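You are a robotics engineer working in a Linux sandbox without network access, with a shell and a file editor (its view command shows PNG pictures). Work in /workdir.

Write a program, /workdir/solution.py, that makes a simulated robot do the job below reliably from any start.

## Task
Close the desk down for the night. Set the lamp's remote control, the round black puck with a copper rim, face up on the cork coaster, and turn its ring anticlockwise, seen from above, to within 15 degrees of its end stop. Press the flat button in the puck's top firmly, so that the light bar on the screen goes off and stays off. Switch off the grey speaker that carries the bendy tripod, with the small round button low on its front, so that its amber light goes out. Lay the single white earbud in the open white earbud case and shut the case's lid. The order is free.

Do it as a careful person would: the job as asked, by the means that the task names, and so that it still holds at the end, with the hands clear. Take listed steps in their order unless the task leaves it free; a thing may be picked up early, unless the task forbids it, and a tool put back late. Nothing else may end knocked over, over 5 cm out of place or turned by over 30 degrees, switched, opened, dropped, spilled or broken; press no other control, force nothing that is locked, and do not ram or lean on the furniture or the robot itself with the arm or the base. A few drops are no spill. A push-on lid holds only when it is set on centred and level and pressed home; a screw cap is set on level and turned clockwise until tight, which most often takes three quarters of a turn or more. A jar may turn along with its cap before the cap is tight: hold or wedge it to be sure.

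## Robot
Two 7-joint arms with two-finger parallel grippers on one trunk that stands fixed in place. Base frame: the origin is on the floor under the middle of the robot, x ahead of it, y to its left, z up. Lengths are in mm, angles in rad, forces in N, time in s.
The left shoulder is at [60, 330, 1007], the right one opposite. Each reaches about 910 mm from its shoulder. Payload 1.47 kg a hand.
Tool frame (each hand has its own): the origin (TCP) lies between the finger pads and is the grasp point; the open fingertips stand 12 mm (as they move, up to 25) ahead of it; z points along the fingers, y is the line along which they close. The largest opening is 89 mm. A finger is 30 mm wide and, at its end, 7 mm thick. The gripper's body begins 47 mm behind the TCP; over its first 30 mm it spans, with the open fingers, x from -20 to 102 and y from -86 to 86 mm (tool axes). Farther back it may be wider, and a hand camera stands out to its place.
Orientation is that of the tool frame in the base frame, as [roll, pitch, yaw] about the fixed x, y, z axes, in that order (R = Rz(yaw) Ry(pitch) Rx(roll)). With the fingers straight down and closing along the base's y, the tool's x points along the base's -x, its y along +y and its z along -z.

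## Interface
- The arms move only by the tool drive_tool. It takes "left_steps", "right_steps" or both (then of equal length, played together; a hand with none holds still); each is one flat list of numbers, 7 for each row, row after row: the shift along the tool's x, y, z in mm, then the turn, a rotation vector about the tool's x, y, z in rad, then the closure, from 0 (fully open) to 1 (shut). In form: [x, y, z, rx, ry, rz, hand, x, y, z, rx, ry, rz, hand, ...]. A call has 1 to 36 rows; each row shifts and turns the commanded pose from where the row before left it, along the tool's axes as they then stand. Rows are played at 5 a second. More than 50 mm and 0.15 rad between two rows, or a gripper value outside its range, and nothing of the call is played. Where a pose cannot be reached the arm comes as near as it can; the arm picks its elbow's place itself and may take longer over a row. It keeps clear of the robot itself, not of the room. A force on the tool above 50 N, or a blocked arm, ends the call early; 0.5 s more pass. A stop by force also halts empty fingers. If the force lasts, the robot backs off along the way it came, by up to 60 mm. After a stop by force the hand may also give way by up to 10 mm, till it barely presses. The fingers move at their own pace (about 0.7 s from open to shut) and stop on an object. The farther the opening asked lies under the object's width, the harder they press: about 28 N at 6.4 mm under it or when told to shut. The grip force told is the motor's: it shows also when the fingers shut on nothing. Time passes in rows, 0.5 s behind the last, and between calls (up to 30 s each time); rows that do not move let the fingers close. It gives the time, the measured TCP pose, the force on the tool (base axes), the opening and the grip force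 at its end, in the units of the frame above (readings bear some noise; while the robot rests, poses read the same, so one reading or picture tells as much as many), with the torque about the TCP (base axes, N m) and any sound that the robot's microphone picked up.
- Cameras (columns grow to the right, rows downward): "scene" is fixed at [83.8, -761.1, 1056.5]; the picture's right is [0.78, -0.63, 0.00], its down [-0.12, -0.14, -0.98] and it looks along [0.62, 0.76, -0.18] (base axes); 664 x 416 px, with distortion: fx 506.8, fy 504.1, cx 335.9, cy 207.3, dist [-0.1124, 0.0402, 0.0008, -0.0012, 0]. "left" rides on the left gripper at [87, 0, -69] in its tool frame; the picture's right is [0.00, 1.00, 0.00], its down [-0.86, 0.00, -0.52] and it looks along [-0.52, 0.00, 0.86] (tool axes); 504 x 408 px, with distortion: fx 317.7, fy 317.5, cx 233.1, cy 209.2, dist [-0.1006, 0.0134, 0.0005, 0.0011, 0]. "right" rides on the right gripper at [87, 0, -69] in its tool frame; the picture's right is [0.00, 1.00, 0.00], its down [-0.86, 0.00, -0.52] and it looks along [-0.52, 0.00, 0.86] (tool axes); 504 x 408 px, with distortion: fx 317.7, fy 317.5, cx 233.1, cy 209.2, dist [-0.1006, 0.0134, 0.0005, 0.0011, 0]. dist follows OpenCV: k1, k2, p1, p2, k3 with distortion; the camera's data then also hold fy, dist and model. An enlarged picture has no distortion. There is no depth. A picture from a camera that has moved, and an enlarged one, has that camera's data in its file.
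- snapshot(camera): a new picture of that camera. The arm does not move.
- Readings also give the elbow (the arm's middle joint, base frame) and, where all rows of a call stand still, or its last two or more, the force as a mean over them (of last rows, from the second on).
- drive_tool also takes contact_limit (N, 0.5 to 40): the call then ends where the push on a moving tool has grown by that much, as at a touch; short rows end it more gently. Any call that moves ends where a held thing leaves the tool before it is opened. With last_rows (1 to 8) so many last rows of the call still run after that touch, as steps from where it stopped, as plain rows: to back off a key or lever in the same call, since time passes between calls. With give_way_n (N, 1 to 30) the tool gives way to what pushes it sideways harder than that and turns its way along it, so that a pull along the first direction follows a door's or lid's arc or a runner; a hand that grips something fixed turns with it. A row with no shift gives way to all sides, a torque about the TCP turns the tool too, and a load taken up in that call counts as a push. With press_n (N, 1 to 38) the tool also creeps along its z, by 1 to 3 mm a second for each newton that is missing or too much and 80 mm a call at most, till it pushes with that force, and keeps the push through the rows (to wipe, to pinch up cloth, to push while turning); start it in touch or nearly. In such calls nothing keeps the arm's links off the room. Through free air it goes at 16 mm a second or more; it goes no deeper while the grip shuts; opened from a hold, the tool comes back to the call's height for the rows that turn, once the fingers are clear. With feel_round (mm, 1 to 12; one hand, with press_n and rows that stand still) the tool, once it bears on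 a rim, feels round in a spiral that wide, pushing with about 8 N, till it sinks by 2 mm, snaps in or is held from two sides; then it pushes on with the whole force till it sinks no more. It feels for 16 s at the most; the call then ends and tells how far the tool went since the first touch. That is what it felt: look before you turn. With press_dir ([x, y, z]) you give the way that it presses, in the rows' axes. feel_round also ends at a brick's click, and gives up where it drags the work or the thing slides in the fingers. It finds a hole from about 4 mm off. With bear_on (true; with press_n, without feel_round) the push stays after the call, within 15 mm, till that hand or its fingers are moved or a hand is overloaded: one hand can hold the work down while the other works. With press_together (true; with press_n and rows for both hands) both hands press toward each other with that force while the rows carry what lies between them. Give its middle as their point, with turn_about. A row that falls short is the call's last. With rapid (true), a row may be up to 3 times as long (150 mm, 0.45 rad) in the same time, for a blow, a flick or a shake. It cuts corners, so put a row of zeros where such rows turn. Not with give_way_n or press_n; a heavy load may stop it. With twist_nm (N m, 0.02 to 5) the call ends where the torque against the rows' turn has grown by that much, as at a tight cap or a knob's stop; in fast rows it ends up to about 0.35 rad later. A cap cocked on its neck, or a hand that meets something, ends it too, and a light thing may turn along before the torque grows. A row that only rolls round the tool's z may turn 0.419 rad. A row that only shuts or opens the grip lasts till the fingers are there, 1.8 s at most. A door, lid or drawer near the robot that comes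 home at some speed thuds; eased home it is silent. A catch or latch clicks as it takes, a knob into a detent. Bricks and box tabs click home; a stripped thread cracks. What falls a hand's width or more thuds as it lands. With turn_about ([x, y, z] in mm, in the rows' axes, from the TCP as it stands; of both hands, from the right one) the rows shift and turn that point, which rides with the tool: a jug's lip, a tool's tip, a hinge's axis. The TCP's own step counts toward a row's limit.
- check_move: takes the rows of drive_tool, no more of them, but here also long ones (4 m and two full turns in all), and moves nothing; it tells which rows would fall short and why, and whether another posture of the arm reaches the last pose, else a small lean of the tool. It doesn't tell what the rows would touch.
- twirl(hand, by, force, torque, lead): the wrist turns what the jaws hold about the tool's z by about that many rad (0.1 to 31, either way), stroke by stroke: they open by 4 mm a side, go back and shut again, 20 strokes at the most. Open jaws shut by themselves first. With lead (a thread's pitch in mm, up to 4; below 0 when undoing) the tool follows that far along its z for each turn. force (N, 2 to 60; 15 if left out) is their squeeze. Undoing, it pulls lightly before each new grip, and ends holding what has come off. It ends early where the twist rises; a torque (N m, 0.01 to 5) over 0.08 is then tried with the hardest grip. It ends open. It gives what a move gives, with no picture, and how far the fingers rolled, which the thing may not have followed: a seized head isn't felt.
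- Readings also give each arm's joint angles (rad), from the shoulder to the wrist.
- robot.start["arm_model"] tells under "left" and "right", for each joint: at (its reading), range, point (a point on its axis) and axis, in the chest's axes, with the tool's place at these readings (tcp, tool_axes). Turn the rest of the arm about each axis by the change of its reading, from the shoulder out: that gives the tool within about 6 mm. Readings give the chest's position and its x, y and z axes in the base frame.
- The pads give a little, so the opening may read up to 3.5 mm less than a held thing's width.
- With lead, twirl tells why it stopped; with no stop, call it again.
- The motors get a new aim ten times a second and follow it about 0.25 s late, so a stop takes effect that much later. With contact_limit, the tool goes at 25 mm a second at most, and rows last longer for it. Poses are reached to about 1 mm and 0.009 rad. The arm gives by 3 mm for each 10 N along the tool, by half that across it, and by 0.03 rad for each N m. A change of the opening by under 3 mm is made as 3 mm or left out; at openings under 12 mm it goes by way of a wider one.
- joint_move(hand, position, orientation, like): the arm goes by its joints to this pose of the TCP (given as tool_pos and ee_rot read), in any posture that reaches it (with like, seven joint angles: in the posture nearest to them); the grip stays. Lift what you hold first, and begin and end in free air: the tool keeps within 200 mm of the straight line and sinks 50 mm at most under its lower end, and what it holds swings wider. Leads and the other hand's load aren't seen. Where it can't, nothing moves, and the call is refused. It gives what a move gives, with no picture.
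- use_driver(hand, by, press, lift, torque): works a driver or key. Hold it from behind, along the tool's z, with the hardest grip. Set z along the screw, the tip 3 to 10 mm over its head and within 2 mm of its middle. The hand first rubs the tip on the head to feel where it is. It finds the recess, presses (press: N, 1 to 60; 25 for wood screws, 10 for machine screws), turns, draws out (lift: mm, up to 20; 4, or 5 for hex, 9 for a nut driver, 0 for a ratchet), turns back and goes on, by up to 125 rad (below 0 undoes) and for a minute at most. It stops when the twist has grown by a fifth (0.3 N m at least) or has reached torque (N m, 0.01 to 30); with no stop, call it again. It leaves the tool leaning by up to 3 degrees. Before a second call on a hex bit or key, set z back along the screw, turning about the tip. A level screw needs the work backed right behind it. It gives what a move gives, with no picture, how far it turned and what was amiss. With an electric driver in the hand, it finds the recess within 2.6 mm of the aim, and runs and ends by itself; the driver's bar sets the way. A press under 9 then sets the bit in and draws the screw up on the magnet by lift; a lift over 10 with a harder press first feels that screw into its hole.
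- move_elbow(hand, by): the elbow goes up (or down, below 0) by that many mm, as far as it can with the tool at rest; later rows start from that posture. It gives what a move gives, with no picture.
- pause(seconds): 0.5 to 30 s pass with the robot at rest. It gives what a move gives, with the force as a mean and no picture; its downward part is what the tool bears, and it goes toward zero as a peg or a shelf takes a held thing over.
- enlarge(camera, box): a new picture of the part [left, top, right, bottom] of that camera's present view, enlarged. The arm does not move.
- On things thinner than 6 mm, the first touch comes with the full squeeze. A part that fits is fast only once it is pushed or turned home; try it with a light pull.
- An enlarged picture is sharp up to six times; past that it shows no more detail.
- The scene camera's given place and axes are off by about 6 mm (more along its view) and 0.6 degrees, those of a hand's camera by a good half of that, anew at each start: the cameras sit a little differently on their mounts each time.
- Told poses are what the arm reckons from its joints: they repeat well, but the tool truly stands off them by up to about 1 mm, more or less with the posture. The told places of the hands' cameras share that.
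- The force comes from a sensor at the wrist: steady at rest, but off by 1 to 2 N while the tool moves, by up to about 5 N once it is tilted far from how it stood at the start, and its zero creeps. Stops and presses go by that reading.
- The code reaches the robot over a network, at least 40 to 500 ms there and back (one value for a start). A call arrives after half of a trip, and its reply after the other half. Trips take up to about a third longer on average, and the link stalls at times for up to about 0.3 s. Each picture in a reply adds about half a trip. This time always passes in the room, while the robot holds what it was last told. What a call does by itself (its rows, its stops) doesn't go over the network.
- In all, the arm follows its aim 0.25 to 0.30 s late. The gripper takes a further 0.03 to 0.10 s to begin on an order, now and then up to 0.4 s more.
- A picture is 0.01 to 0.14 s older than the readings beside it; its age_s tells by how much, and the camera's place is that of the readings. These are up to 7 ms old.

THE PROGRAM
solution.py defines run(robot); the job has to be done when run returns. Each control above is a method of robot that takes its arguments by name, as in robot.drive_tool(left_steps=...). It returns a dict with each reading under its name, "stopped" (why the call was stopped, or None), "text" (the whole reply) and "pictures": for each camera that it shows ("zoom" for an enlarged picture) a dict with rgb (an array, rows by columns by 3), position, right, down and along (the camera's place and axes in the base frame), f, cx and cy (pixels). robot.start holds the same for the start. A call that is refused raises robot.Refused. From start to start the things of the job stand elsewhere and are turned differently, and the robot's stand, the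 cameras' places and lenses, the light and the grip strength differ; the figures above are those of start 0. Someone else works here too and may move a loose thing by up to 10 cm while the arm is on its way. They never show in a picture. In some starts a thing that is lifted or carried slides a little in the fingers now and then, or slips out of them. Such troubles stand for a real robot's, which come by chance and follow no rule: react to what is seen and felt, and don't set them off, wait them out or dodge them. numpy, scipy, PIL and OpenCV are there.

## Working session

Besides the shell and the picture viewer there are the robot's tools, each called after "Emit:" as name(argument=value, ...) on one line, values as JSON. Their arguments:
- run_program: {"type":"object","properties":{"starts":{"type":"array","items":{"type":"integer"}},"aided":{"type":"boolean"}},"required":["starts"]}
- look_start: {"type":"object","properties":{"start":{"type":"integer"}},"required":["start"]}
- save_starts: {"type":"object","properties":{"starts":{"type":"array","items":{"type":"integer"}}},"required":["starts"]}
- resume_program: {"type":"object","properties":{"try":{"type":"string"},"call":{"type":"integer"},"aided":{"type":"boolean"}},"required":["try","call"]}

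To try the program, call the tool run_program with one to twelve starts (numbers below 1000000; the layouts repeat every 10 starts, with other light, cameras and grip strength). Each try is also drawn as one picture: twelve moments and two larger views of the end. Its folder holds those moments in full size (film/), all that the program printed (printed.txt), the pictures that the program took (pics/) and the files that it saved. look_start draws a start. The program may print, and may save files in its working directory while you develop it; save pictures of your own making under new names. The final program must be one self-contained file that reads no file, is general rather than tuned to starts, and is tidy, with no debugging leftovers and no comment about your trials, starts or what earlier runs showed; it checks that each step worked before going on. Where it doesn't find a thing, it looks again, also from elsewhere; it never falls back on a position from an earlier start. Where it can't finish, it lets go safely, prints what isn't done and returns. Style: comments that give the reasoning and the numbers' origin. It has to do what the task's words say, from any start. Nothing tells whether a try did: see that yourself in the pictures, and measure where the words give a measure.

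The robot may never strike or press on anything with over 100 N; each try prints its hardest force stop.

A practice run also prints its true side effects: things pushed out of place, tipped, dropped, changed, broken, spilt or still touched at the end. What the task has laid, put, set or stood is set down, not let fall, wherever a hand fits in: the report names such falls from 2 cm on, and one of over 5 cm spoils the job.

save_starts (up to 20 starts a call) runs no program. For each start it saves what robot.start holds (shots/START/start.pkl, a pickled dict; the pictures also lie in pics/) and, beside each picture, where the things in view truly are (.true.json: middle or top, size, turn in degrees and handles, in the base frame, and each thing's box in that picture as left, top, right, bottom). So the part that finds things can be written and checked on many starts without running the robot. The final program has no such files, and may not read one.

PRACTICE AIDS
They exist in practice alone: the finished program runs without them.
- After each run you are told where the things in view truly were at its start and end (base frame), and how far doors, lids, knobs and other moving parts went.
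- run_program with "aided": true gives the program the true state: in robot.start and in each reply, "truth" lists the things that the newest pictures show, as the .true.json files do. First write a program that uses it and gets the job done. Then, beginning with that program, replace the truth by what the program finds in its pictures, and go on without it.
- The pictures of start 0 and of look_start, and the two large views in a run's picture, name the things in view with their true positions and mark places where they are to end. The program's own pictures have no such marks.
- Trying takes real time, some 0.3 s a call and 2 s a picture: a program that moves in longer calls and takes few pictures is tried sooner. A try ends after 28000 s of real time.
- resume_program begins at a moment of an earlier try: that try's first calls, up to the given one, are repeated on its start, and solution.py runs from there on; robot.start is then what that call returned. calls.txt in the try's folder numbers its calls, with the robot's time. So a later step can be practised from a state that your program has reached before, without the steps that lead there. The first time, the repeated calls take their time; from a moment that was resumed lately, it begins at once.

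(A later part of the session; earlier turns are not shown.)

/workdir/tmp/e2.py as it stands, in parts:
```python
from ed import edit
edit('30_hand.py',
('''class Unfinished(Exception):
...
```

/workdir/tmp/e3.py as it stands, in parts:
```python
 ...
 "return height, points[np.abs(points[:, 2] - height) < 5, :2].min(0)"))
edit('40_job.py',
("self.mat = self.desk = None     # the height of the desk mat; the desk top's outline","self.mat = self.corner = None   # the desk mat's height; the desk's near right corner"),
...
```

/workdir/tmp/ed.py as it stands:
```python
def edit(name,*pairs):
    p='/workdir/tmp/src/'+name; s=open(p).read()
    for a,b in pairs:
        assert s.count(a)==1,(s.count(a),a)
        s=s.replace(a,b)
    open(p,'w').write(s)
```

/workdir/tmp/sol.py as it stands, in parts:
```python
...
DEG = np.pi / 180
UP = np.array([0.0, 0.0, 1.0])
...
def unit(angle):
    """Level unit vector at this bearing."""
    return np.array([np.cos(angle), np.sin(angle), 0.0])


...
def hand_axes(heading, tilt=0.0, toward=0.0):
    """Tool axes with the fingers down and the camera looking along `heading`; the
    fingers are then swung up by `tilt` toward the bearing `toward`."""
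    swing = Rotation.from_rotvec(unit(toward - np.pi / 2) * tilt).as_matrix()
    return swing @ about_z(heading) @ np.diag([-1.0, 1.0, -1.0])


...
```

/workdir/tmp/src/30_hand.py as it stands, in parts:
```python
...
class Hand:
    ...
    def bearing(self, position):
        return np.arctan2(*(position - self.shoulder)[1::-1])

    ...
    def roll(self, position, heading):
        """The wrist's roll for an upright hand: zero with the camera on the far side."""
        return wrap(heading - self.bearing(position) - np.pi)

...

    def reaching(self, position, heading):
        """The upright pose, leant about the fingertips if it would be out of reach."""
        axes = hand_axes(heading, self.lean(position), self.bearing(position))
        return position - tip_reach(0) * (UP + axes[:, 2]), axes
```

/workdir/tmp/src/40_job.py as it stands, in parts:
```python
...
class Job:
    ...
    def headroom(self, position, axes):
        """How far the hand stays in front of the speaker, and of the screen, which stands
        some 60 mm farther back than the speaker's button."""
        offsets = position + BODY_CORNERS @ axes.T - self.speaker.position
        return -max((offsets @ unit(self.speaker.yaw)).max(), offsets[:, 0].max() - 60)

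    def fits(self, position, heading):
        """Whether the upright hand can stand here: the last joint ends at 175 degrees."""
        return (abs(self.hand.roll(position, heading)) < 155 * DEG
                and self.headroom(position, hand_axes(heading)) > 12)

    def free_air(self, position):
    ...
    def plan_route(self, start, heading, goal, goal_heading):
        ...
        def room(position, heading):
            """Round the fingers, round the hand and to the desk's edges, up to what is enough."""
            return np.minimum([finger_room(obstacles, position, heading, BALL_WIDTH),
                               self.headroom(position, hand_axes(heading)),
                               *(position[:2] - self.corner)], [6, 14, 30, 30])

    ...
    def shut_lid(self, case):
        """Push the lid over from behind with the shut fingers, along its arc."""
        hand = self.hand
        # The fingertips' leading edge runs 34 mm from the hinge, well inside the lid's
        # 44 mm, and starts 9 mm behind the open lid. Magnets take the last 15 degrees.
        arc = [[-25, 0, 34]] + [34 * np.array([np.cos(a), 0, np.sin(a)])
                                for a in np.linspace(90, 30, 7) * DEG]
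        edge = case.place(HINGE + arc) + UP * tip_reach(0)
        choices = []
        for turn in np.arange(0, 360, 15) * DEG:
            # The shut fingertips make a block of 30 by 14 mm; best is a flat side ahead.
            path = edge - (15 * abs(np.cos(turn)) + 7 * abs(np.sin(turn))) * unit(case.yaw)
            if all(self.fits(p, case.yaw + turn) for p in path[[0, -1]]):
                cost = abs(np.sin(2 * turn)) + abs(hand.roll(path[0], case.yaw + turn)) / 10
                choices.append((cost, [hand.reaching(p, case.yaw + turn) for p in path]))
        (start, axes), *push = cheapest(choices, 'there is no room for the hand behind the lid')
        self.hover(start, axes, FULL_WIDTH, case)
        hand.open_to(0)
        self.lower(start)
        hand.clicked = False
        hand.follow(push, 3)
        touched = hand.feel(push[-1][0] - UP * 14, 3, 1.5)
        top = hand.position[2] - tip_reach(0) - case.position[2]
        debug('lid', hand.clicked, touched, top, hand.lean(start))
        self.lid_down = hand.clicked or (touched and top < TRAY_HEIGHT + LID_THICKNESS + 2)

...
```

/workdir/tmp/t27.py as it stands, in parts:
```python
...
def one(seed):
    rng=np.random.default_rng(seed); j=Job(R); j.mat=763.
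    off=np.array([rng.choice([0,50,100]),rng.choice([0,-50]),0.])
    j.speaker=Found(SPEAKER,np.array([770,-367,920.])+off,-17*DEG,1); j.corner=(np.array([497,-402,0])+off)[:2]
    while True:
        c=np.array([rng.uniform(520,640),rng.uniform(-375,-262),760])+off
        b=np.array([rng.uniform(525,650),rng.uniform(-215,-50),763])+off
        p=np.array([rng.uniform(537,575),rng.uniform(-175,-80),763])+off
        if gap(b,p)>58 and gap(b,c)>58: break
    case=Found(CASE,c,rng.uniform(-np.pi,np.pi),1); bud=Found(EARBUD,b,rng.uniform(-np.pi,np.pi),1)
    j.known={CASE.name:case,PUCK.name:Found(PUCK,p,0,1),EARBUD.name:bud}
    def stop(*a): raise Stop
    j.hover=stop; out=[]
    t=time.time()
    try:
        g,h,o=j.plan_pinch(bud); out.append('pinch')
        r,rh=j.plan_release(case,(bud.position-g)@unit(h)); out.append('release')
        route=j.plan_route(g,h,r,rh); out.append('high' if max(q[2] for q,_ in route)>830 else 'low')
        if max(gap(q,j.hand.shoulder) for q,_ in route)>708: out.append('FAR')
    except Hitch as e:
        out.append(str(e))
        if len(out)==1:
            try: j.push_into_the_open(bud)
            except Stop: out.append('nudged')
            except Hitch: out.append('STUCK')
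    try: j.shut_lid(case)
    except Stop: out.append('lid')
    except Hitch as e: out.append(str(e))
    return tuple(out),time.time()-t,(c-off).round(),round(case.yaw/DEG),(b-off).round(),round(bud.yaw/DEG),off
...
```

```bash
cd /workdir && cat tmp/scen4.py; sed -n 1,200p tmp/harness.py; tail -n 40 runs/023_start84/debug.txt; cat runs/023_start84/printed.txt
```

```text
SCEN = {
 (637, -160): {'first': [(CASE, (42, 18)), (EARBUD, (40, 60))]},
 (661, -82): {'first': [(EARBUD, (130, 45))], 'spin': 1.0},
 (647, -81): {'first': [(CASE, (62, 15)), (EARBUD, (120, 15))]},
}


# ======== practice harness (never part of the solution) ========
Base = Job


class Job(Base):
    def survey(self):
        Base.survey(self)
        p = self.known['puck'].position
        self.todo = dict(next(v for k, v in SCEN.items() if gap(k, p) < 7))
        self.busy = False
        debug('SCENARIO', self.todo)
        for shape, d in self.todo.get('first', ()):
            self.locate(shape); self.shove(shape.name, d)
        return True

    def shove(self, name, d):
        hand, d = self.hand, np.array([*d, 0.0])
        debug('>>> moving', name, d)
        keep = dict(self.known)
        if name == 'earbud':
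            bud = self.known[name]
            grip, h, o = self.plan_pinch(bud)
            Base.hover(self, grip, hand_axes(h), o, bud)
            self.lower(grip + UP * 10); hand.feel(grip - UP * 8, 2.5, 1.5); hand.follow([(hand.position + UP * 1.5, hand.axes)])
            self.take(bud, 4, 20)
            Base.carry(self, [(grip + UP * 20, hand.axes), hand.reaching(grip + d + UP * 20, h + self.todo.get('spin', 0))]); self.set_down(30)
        elif name == 'puck':
            puck = self.known[name]; h = hand.bearing(puck.position) + np.pi
            g, ax = self.ring_pose(puck.position, h, 0)
            Base.hover(self, g, ax, FULL_WIDTH, puck); self.lower(g); self.take(puck, 60, 80)
            Base.carry(self, [(g + UP * 12, ax), (g + d + UP * 12, ax)]); self.set_down(FULL_WIDTH)
        elif name == 'earbud case':
            case = self.known[name]
            g = case.place([4, 0, 4]) + UP * tip_reach(57)
            h = min((case.yaw, case.yaw + np.pi), key=lambda h: abs(hand.roll(g, h)))
            self.travel(at_height(g, self.mat + 95), hand_axes(h)); hand.open_to(80); self.lower(g); hand.open_to(52)
            hand.follow([(g + UP * 9, hand.axes), (g + d + UP * 9, hand.axes)], 10); self.set_down(75)
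        else:
            c = self.known[name]; u = d / np.linalg.norm(d); b = hand.bearing(c.position)
            ax = hand_axes(np.arctan2(u[1], u[0]) + np.pi)
            if abs(hand.roll(c.position, np.arctan2(u[1], u[0]) + np.pi)) > 2: ax = hand_axes(np.arctan2(u[1], u[0]))
            g = c.position - u * 70 + UP * (tip_reach(20) + 2)
            self.travel(at_height(g, self.mat + 95), ax); hand.open_to(20); self.lower(g)
            hand.follow([(g + d + u * 5, ax), (g + d, ax)], 6)
        self.load = None; self.known = keep
        self.get_clear()

    def hover(self, position, axes, opening, over):
        key = 'at ' + over.shape.name
        if self.todo.get(key):
            for name, d in self.todo.pop(key):
                self.shove(name, d)
        Base.hover(self, position, axes, opening, over)

    def carry(self, poses):
        key = 'slip ' + self.load.shape.name
        if key not in self.todo:
            return Base.carry(self, poses)
        hand, share, follow = self.hand, self.todo[key], self.hand.follow
        if key == 'slip earbud':
            # share: distance from the case's middle at which it is let go
            hits = [k for k, (p, _) in enumerate(poses) if gap(p, self.known[CASE.name].position) < share]
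            if not hits:
                return Base.carry(self, poses)
        del self.todo[key]

        def dropping(poses, *a, **k):
            hand.follow = follow
            if key == 'slip puck':
                poses = [poses[0], (poses[0][0] + share * (poses[1][0] - poses[0][0]), poses[1][1])]
            else:
                poses = poses[:hits[0] + 1]
            follow(poses, *a, **k)
            debug('>>> slip', hand.position)
            hand.open_to(hand.width + 10); hand.open_to(0); hand.stopped = 'left the tool'
        hand.follow = dropping
        Base.carry(self, poses)

    def lay_earbud(self, case):
        if 'park' in self.todo:
            # lay it parallel to the wall that faces the given bearing (case frame), then push it up to the wall
            side, clear = self.todo.pop('park'); hand = self.hand
            out = unit(case.yaw + side * DEG); half = TRAY_HALF[1] if side % 180 else TRAY_HALF[0]
            bud = self.locate(EARBUD); grip, h, o = self.plan_pinch(bud)
            goal = case.position + out * (half + 30) + UP * 25
            gh = min((case.yaw + (side + t) * DEG for t in (90, -90)), key=lambda x: abs(hand.roll(goal, x)))
            Base.hover(self, grip, hand_axes(h), o, bud)
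            self.lower(grip + UP * 10); hand.feel(grip - UP * 8, 2.5, 1.5); hand.follow([(hand.position + UP * 1.5, hand.axes)])
            self.take(bud, 4, 20)
            Base.carry(self, self.plan_route(grip, h, goal, gh)); self.set_down(24)
            self.get_clear(); hand.open_to(0)
            p = case.position + out * (half + 30 + 20) + UP * (tip_reach(0) + 5)
            hand.move(at_height(p, hand.position[2])); self.lower(p)
            hand.feel(p - out * (50 - 7 - 14.6 - clear), 4, 2); hand.follow([(hand.position + out * 5, hand.axes)])
            self.known[EARBUD.name] = bud._replace(position=at_height(goal, bud.position[2]))
            debug('>>> parked')
            return
        Base.lay_earbud(self, case)

    def plan_release(self, case, ahead):
        return Base.plan_release(self, case, ahead + self.todo.pop('slide', 0) * np.sign(ahead))


in tray [earbud [ 737.9 -393.1  763. ] -23 s=0.84] 8.74 7.19
HITCH there is no room for the hand behind the lid
inspect [earbud case [ 737.5 -392.2  760. ] 157 s=0.99] lean[-0. -0.]
in tray [earbud [ 737.9 -392.9  763. ] -23 s=0.84] 8.74 7.19
HITCH there is no room for the hand behind the lid
inspect [earbud case [ 737.5 -392.2  760. ] 157 s=0.99] lean[-0. -0.]
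in tray [earbud [ 737.9 -393.   763. ] -23 s=0.84] 8.8 7.12
HITCH there is no room for the hand behind the lid
inspect [earbud case [ 737.5 -392.1  760. ] 157 s=0.99] lean[-0.  0.]
in tray [earbud [ 737.9 -392.9  763. ] -23 s=0.85] 8.75 7.17
HITCH there is no room for the hand behind the lid
speaker [speaker [ 867.8 -419.1  918.9] -16 s=0.91] True
braced [-4.7   3.77 -0.1 ]
pressed 3 True
speaker [speaker [ 868.6 -417.6  917.4] -15 s=0.91] False
inspect [puck [ 636.9 -162.2  763. ] 0 s=0.98]
inspect [coaster [670.5 -32.2 763. ] 0 s=0.96]
still there [puck [ 636.8 -161.8  763. ] 0 s=0.94] 0.33
take puck 72.8 [ 637.  -161.5  799.5]
carried 72.8 None [670.4 -32.6 825.7]
set down [670.6 -32.7 805.9] 72.8 stopped in row 15 (right hand): the force on the tool changed by as much as was asked; the commanded pose now lies on the row's line, as far along as the tool got
inspect [puck [670.2 -33.9 769. ] 0 s=0.97]
inspect [coaster [669.8 -32.1 763. ] 0 s=0.92]
inspect [puck [670.1 -33.8 769. ] 0 s=0.97]
ring travel 150.54
still there [puck [670.2 -33.  769. ] 0 s=0.95] 0.82
take puck 72.3 [670.7 -33.9 806.2]
inspect [puck [670.3 -33.7 769. ] 0 s=0.98]
ring travel 0.34
streak None
inspect [puck [670.6 -33.5 769. ] 0 s=0.98]
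still there [puck [670.9 -33.3 769. ] 0 s=0.96] 0.42
button True [ 0.69  0.01 -1.87]
streak 117.05
speaker [speaker [ 868.8 -417.3  917.6] -15 s=0.92] False
inspect [puck [671.  -33.2 769. ] 0 s=0.99]
inspect [coaster [670.5 -32.2 763. ] 0 s=0.92]
inspect [puck [671.  -33.3 769. ] 0 s=0.99]
ring travel 0.23
streak 117.05
Not done: the earbud in its shut case (there is no room for the hand behind the lid).
```

```bash
cd /workdir/tmp && cat > e_lean.py <<'EOF'
from ed import edit
edit('30_hand.py', ('''    def reaching(self, position, heading):
        """The upright pose, leant about the fingertips if it would be out of reach."""
        axes = hand_axes(heading, self.lean(position), self.bearing(position))
''', '''    def reaching(self, position, heading, lean=0.0):
        """The upright pose, leant outward about the fingertips by `lean`, or by more if it
        would be out of reach."""
        axes = hand_axes(heading, max(lean, self.lean(position)), self.bearing(position))
'''))
edit('40_job.py', ('''    def fits(self, position, heading):
        """Whether the upright hand can stand here: the last joint ends at 175 degrees."""
        return (abs(self.hand.roll(position, heading)) < 155 * DEG
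                and self.headroom(position, hand_axes(heading)) > 12)
''', '''    def fits(self, position, heading, lean=0.0):
        """Whether the hand can stand here, fingers down: the last joint ends at 175 degrees."""
        return (abs(self.hand.roll(position, heading)) < 155 * DEG
                and self.headroom(*self.hand.reaching(position, heading, lean)) > 12)
'''), ('''                               self.headroom(position, hand_axes(heading)),
''', '''                               self.headroom(*hand.reaching(position, heading)),
'''), ('''        for turn in np.arange(0, 360, 15) * DEG:
            # The shut fingertips make a block of 30 by 14 mm; best is a flat side ahead.
            path = edge - (15 * abs(np.cos(turn)) + 7 * abs(np.sin(turn))) * unit(case.yaw)
            if all(self.fits(p, case.yaw + turn) for p in path[[0, -1]]):
                cost = abs(np.sin(2 * turn)) + abs(hand.roll(path[0], case.yaw + turn)) / 10
                choices.append((cost, [hand.reaching(p, case.yaw + turn) for p in path]))
''', '''        # If need be the hand leans, which draws its body back from the speaker by up to 40 mm.
        for turn, lean in itertools.product(np.arange(0, 360, 15) * DEG, (0, 0.25, 0.5)):
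            # The shut fingertips make a block of 30 by 14 mm; best is a flat side ahead.
            half, heading = 15 * abs(np.cos(turn)) + 7 * abs(np.sin(turn)), case.yaw + turn
            path = edge - half * (unit(case.yaw) - UP * np.sin(lean))
            if all(self.fits(p, heading, lean) for p in path[[0, -1]]):
                cost = abs(np.sin(2 * turn)) + abs(hand.roll(path[0], heading)) / 10 + 5 * lean
                choices.append((cost, [hand.reaching(p, heading, lean) for p in path]))
'''))
EOF
python3 e_lean.py && cd .. && sh tmp/build.sh && cd tmp && time python3 t27.py && sed -e 's/rng.uniform(520,640),rng.uniform(-375,-262)/rng.uniform(620,730),rng.uniform(-375,-200)/' t27.py > t28.py && time python3 t28.py
```

```text
506 ('pinch', 'release', 'low', 'lid') 
48 ('pinch', 'release', 'low', 'FAR', 'lid') [(array([ 608., -314.,  760.]), -168, array([642., -80., 763.]), 83, array([100., -50.,   0.])), (array([ 573., -318.,  760.]), 176, array([594., -51., 763.]), -102, array([100., -50.,   0.]))]
38 ('pinch', 'release', 'high', 'lid') [(array([ 640., -281.,  760.]), -116, array([ 530., -121.,  763.]), -121, array([100., -50.,   0.])), (array([ 530., -291.,  760.]), -169, array([628., -97., 763.]), 109, array([50.,  0.,  0.]))]
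5 ('there is no room for the fingers round the earbud', 'nudged', 'lid') [(array([ 524., -294.,  760.]), -33, array([619., -89., 763.]), -32, array([  0., -50.,   0.])), (array([ 601., -364.,  760.]), -147, array([ 538., -101.,  763.]), 28, array([50.,  0.,  0.]))]
3 ('pinch', 'release', 'high', 'FAR', 'lid') [(array([ 638., -339.,  760.]), -46, array([624., -71., 763.]), -141, array([100.,   0.,   0.])), (array([ 529., -369.,  760.]), -148, array([626., -81., 763.]), -12, array([100.,   0.,   0.]))]
2.2421488761901855
316 ('pinch', 'release', 'low', 'lid') 
130 ('pinch', 'release', 'low', 'FAR', 'lid') 
101 ('pinch', 'there is no room for the fingers in the case', 'lid') 
23 ('pinch', 'there is no room for the fingers in the case', 'there is no room for the hand behind the lid') [(array([ 693., -363.,  760.]), -157, array([ 613., -162.,  763.]), -114, array([  0., -50.,   0.])), (array([ 700., -324.,  760.]), 166, array([ 567., -184.,  763.]), 18, array([  0., -50.,   0.]))]
10 ('pinch', 'release', 'high', 'lid') [(array([ 644., -346.,  760.]), -32, array([ 647., -198.,  763.]), 21, array([ 50., -50.,   0.])), (array([ 715., -281.,  760.]), -35, array([641., -96., 763.]), 119, array([  0., -50.,   0.]))]
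7 ('there is no room for the fingers round the earbud', 'nudged', 'lid') [(array([ 634., -209.,  760.]), -81, array([ 603., -154.,  763.]), -130, array([0., 0., 0.])), (array([ 729., -345.,  760.]), -9, array([ 560., -107.,  763.]), -170, array([50.,  0.,  0.]))]
6 ('pinch', 'release', 'low', 'FAR', 'there is no room for the hand behind the lid') [(array([ 728., -256.,  760.]), 168, array([ 615., -202.,  763.]), -100, array([ 50., -50.,   0.])), (array([ 725., -274.,  760.]), 156, array([ 637., -121.,  763.]), 71, array([ 50., -50.,   0.]))]
3 ('pinch', 'release', 'low', 'there is no room for the hand behind the lid') [(array([ 717., -241.,  760.]), 162, array([ 529., -207.,  763.]), 12, array([ 50., -50.,   0.])), (array([ 716., -333.,  760.]), 144, array([ 606., -135.,  763.]), 8, array([0., 0., 0.]))]
3 ('pinch', 'release', 'high', 'FAR', 'lid') [(array([ 720., -349.,  760.]), -61, array([ 605., -212.,  763.]), 175, array([100.,   0.,   0.])), (array([ 642., -362.,  760.]), -30, array([638., -69., 763.]), 127, array([100.,   0.,   0.]))]
1 ('there is no room for the fingers round the earbud', 'STUCK', 'lid') [(array([ 639., -248.,  760.]), 1, array([ 614., -196.,  763.]), 105, array([100., -50.,   0.]))]
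1.8827979564666748
real	0m37.425s
user	1m14.040s
sys	0m0.076s

real	0m27.745s
user	0m54.210s
sys	0m0.102s
```

```bash
cd /workdir && cat tmp/sol.py tmp/harness.py tmp/scen4.py > solution.py && python3 -m py_compile solution.py
```

```text
(no output)
```

Emit:
run_program(starts=[94,91])

```text
start 94: the program ran to its end; ended at 264 s after 190 calls; force stops 0; side effects: none; picture: runs/024_start94/film.png
truly, at the start (base frame, mm): lamp controller middle [637.0, -160.0, 771.0], turned 94.0 degrees; coaster middle [670.0, -30.0, 766.0], turned -90.0 degrees; brightness ring middle [637.0, -160.0, 787.0], turned to 150.0 degrees (shut 0.0, open 180.0); lamp button middle [637.0, -160.0, 794.0], slid to -0.0 (shut 0.0, open 2.0); bench speaker power button middle [871.0, -418.0, 920.0], slid to -0.0 (shut 0.0, open 2.0); earbud middle [732.0, -262.0, 768.0], turned 61.0 degrees; earbud case middle [696.0, -407.0, 767.0], turned -113.0 degrees; earbud case lid middle [726.0, -420.0, 795.0], turned to 100.0 degrees (shut 0.0, open 105.0)
truly, at the end (base frame, mm): lamp controller middle [671.0, -29.0, 777.0], turned 98.0 degrees; coaster middle [670.0, -30.0, 766.0], turned -90.0 degrees; brightness ring middle [671.0, -29.0, 793.0], turned to 0.0 degrees (shut 0.0, open 180.0); lamp button middle [671.0, -29.0, 800.0], slid to -0.0 (shut 0.0, open 2.0); bench speaker power button middle [870.0, -417.0, 920.0], slid to -0.0 (shut 0.0, open 2.0); earbud case middle [736.0, -389.0, 767.0], turned -114.0 degrees; earbud case lid middle [736.0, -389.0, 780.0], turned to -0.0 degrees (shut 0.0, open 105.0); floss pick middle [689.0, 460.0, 764.0], turned 146.0 degrees; paper towel middle [640.0, 127.0, 768.0], its own corners [[570.0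, 82.0, 760.0], [590.0, 68.0, 784.0], [688.0, 58.0, 768.0], [669.0, 55.0, 763.0]], 53% lying open; ctrl key middle [741.0, 233.0, 774.0], slid to -0.0 (shut 0.0, open 1.0); fn key middle [746.0, 208.0, 774.0], slid to -0.0 (shut 0.0, open 1.0); shift key middle [762.0, 230.0, 775.0], slid to -0.0 (shut 0.0, open 1.0); alt key middle [750.0, 185.0, 774.0], slid to -0.0 (shut 0.0, open 1.0); caps key middle [781.0, 238.0, 776.0], slid to -0.0 (shut 0.0, open 1.0); cable cover middle [798.0, 393.0, 778.0], turned -95.0 degrees; z key middle [768.0, 200.0, 775.0], slid to -0.0 (shut 0.0, open 1.0)
truly, parts that move: brightness ring turns from 0 (shut) to 180 (open) degrees: 150 at the start, -0 to 150.4 on the way, 0 at the end; lamp button slides from 0 (shut) to 2 (open) mm: -0 at the start, -0 to 2 on the way, -0 at the end; bench speaker power button slides from 0 (shut) to 2 (open) mm: -0 at the start, -0 to 0.5 on the way, -0 at the end; earbud case lid turns from 0 (shut) to 105 (open) degrees: 100 at the start, -0 to 100.5 on the way, -0 at the end; ctrl key slides from 0 (shut) to 1 (open) mm: -0 at the start, -0 to -0 on the way, -0 at the end; fn key slides from 0 (shut) to 1 (open) mm: -0 at the start, -0 to -0 on the way, -0 at the end; shift key slides from 0 (shut) to 1 (open) mm: -0 at the start, -0 to -0 on the way, -0 at the end; alt key slides from 0 (shut) to 1 (open) mm: -0 at the start, -0 to -0 on the way, -0 at the end
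The desk is closed down.

start 91: the program ran to its end; ended at 271 s after 198 calls; force stops 0; side effects: earbud case was pushed out of place; picture: runs/024_start91/film.png
truly, at the start (base frame, mm): lamp controller middle [647.0, -81.0, 771.0], turned 1.0 degrees; coaster middle [670.0, 20.0, 766.0], turned -90.0 degrees; brightness ring middle [647.0, -81.0, 787.0], turned to 150.0 degrees (shut 0.0, open 180.0); lamp button middle [647.0, -81.0, 794.0], slid to -0.0 (shut 0.0, open 2.0); bench speaker power button middle [871.0, -368.0, 920.0], slid to -0.0 (shut 0.0, open 2.0); earbud middle [647.0, -176.0, 768.0], turned -89.0 degrees; earbud case middle [690.0, -373.0, 767.0], turned -131.0 degrees; earbud case lid middle [715.0, -394.0, 795.0], turned to 100.0 degrees (shut 0.0, open 105.0); paper towel middle [640.0, 177.0, 768.0], its own corners [[570.0, 132.0, 760.0], [590.0, 118.0, 784.0], [688.0, 108.0, 768.0], [669.0, 105.0, 763.0]], 53% lying open
truly, at the end (base frame, mm): lamp controller middle [676.0, 22.0, 777.0], turned 5.0 degrees; coaster middle [672.0, 21.0, 766.0], turned -90.0 degrees; brightness ring middle [676.0, 22.0, 793.0], turned to 0.0 degrees (shut 0.0, open 180.0); lamp button middle [676.0, 22.0, 800.0], slid to -0.0 (shut 0.0, open 2.0); bench speaker power button middle [870.0, -367.0, 920.0], slid to -0.0 (shut 0.0, open 2.0); earbud case middle [751.0, -356.0, 767.0], turned -132.0 degrees; earbud case lid middle [751.0, -356.0, 780.0], turned to -0.0 degrees (shut 0.0, open 105.0); paper towel middle [640.0, 177.0, 768.0], its own corners [[570.0, 132.0, 760.0], [590.0, 118.0, 784.0], [688.0, 108.0, 768.0], [669.0, 105.0, 763.0]], 53% lying open; ctrl key middle [741.0, 283.0, 774.0], slid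 to -0.0 (shut 0.0, open 1.0); fn key middle [746.0, 258.0, 774.0], slid to -0.0 (shut 0.0, open 1.0); shift key middle [762.0, 280.0, 775.0], slid to -0.0 (shut 0.0, open 1.0); alt key middle [750.0, 235.0, 774.0], slid to -0.0 (shut 0.0, open 1.0); floss pick middle [689.0, 510.0, 764.0], turned 146.0 degrees; z key middle [768.0, 250.0, 775.0], slid to -0.0 (shut 0.0, open 1.0); caps key middle [781.0, 288.0, 776.0], slid to -0.0 (shut 0.0, open 1.0); x key middle [771.0, 232.0, 775.0], slid to -0.0 (shut 0.0, open 1.0)
truly, parts that move: brightness ring turns from 0 (shut) to 180 (open) degrees: 150 at the start, -0 to 150 on the way, 0 at the end; lamp button slides from 0 (shut) to 2 (open) mm: -0 at the start, -0 to 2 on the way, -0 at the end; bench speaker power button slides from 0 (shut) to 2 (open) mm: -0 at the start, -0 to 1 on the way, -0 at the end; earbud case lid turns from 0 (shut) to 105 (open) degrees: 100 at the start, 0 to 100.7 on the way, -0 at the end; ctrl key slides from 0 (shut) to 1 (open) mm: -0 at the start, -0 to -0 on the way, -0 at the end; fn key slides from 0 (shut) to 1 (open) mm: -0 at the start, -0 to -0 on the way, -0 at the end; shift key slides from 0 (shut) to 1 (open) mm: -0 at the start, -0 to -0 on the way, -0 at the end; alt key slides from 0 (shut) to 1 (open) mm: -0 at the start, -0 to -0 on the way, -0 at the end
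The desk is closed down.
```

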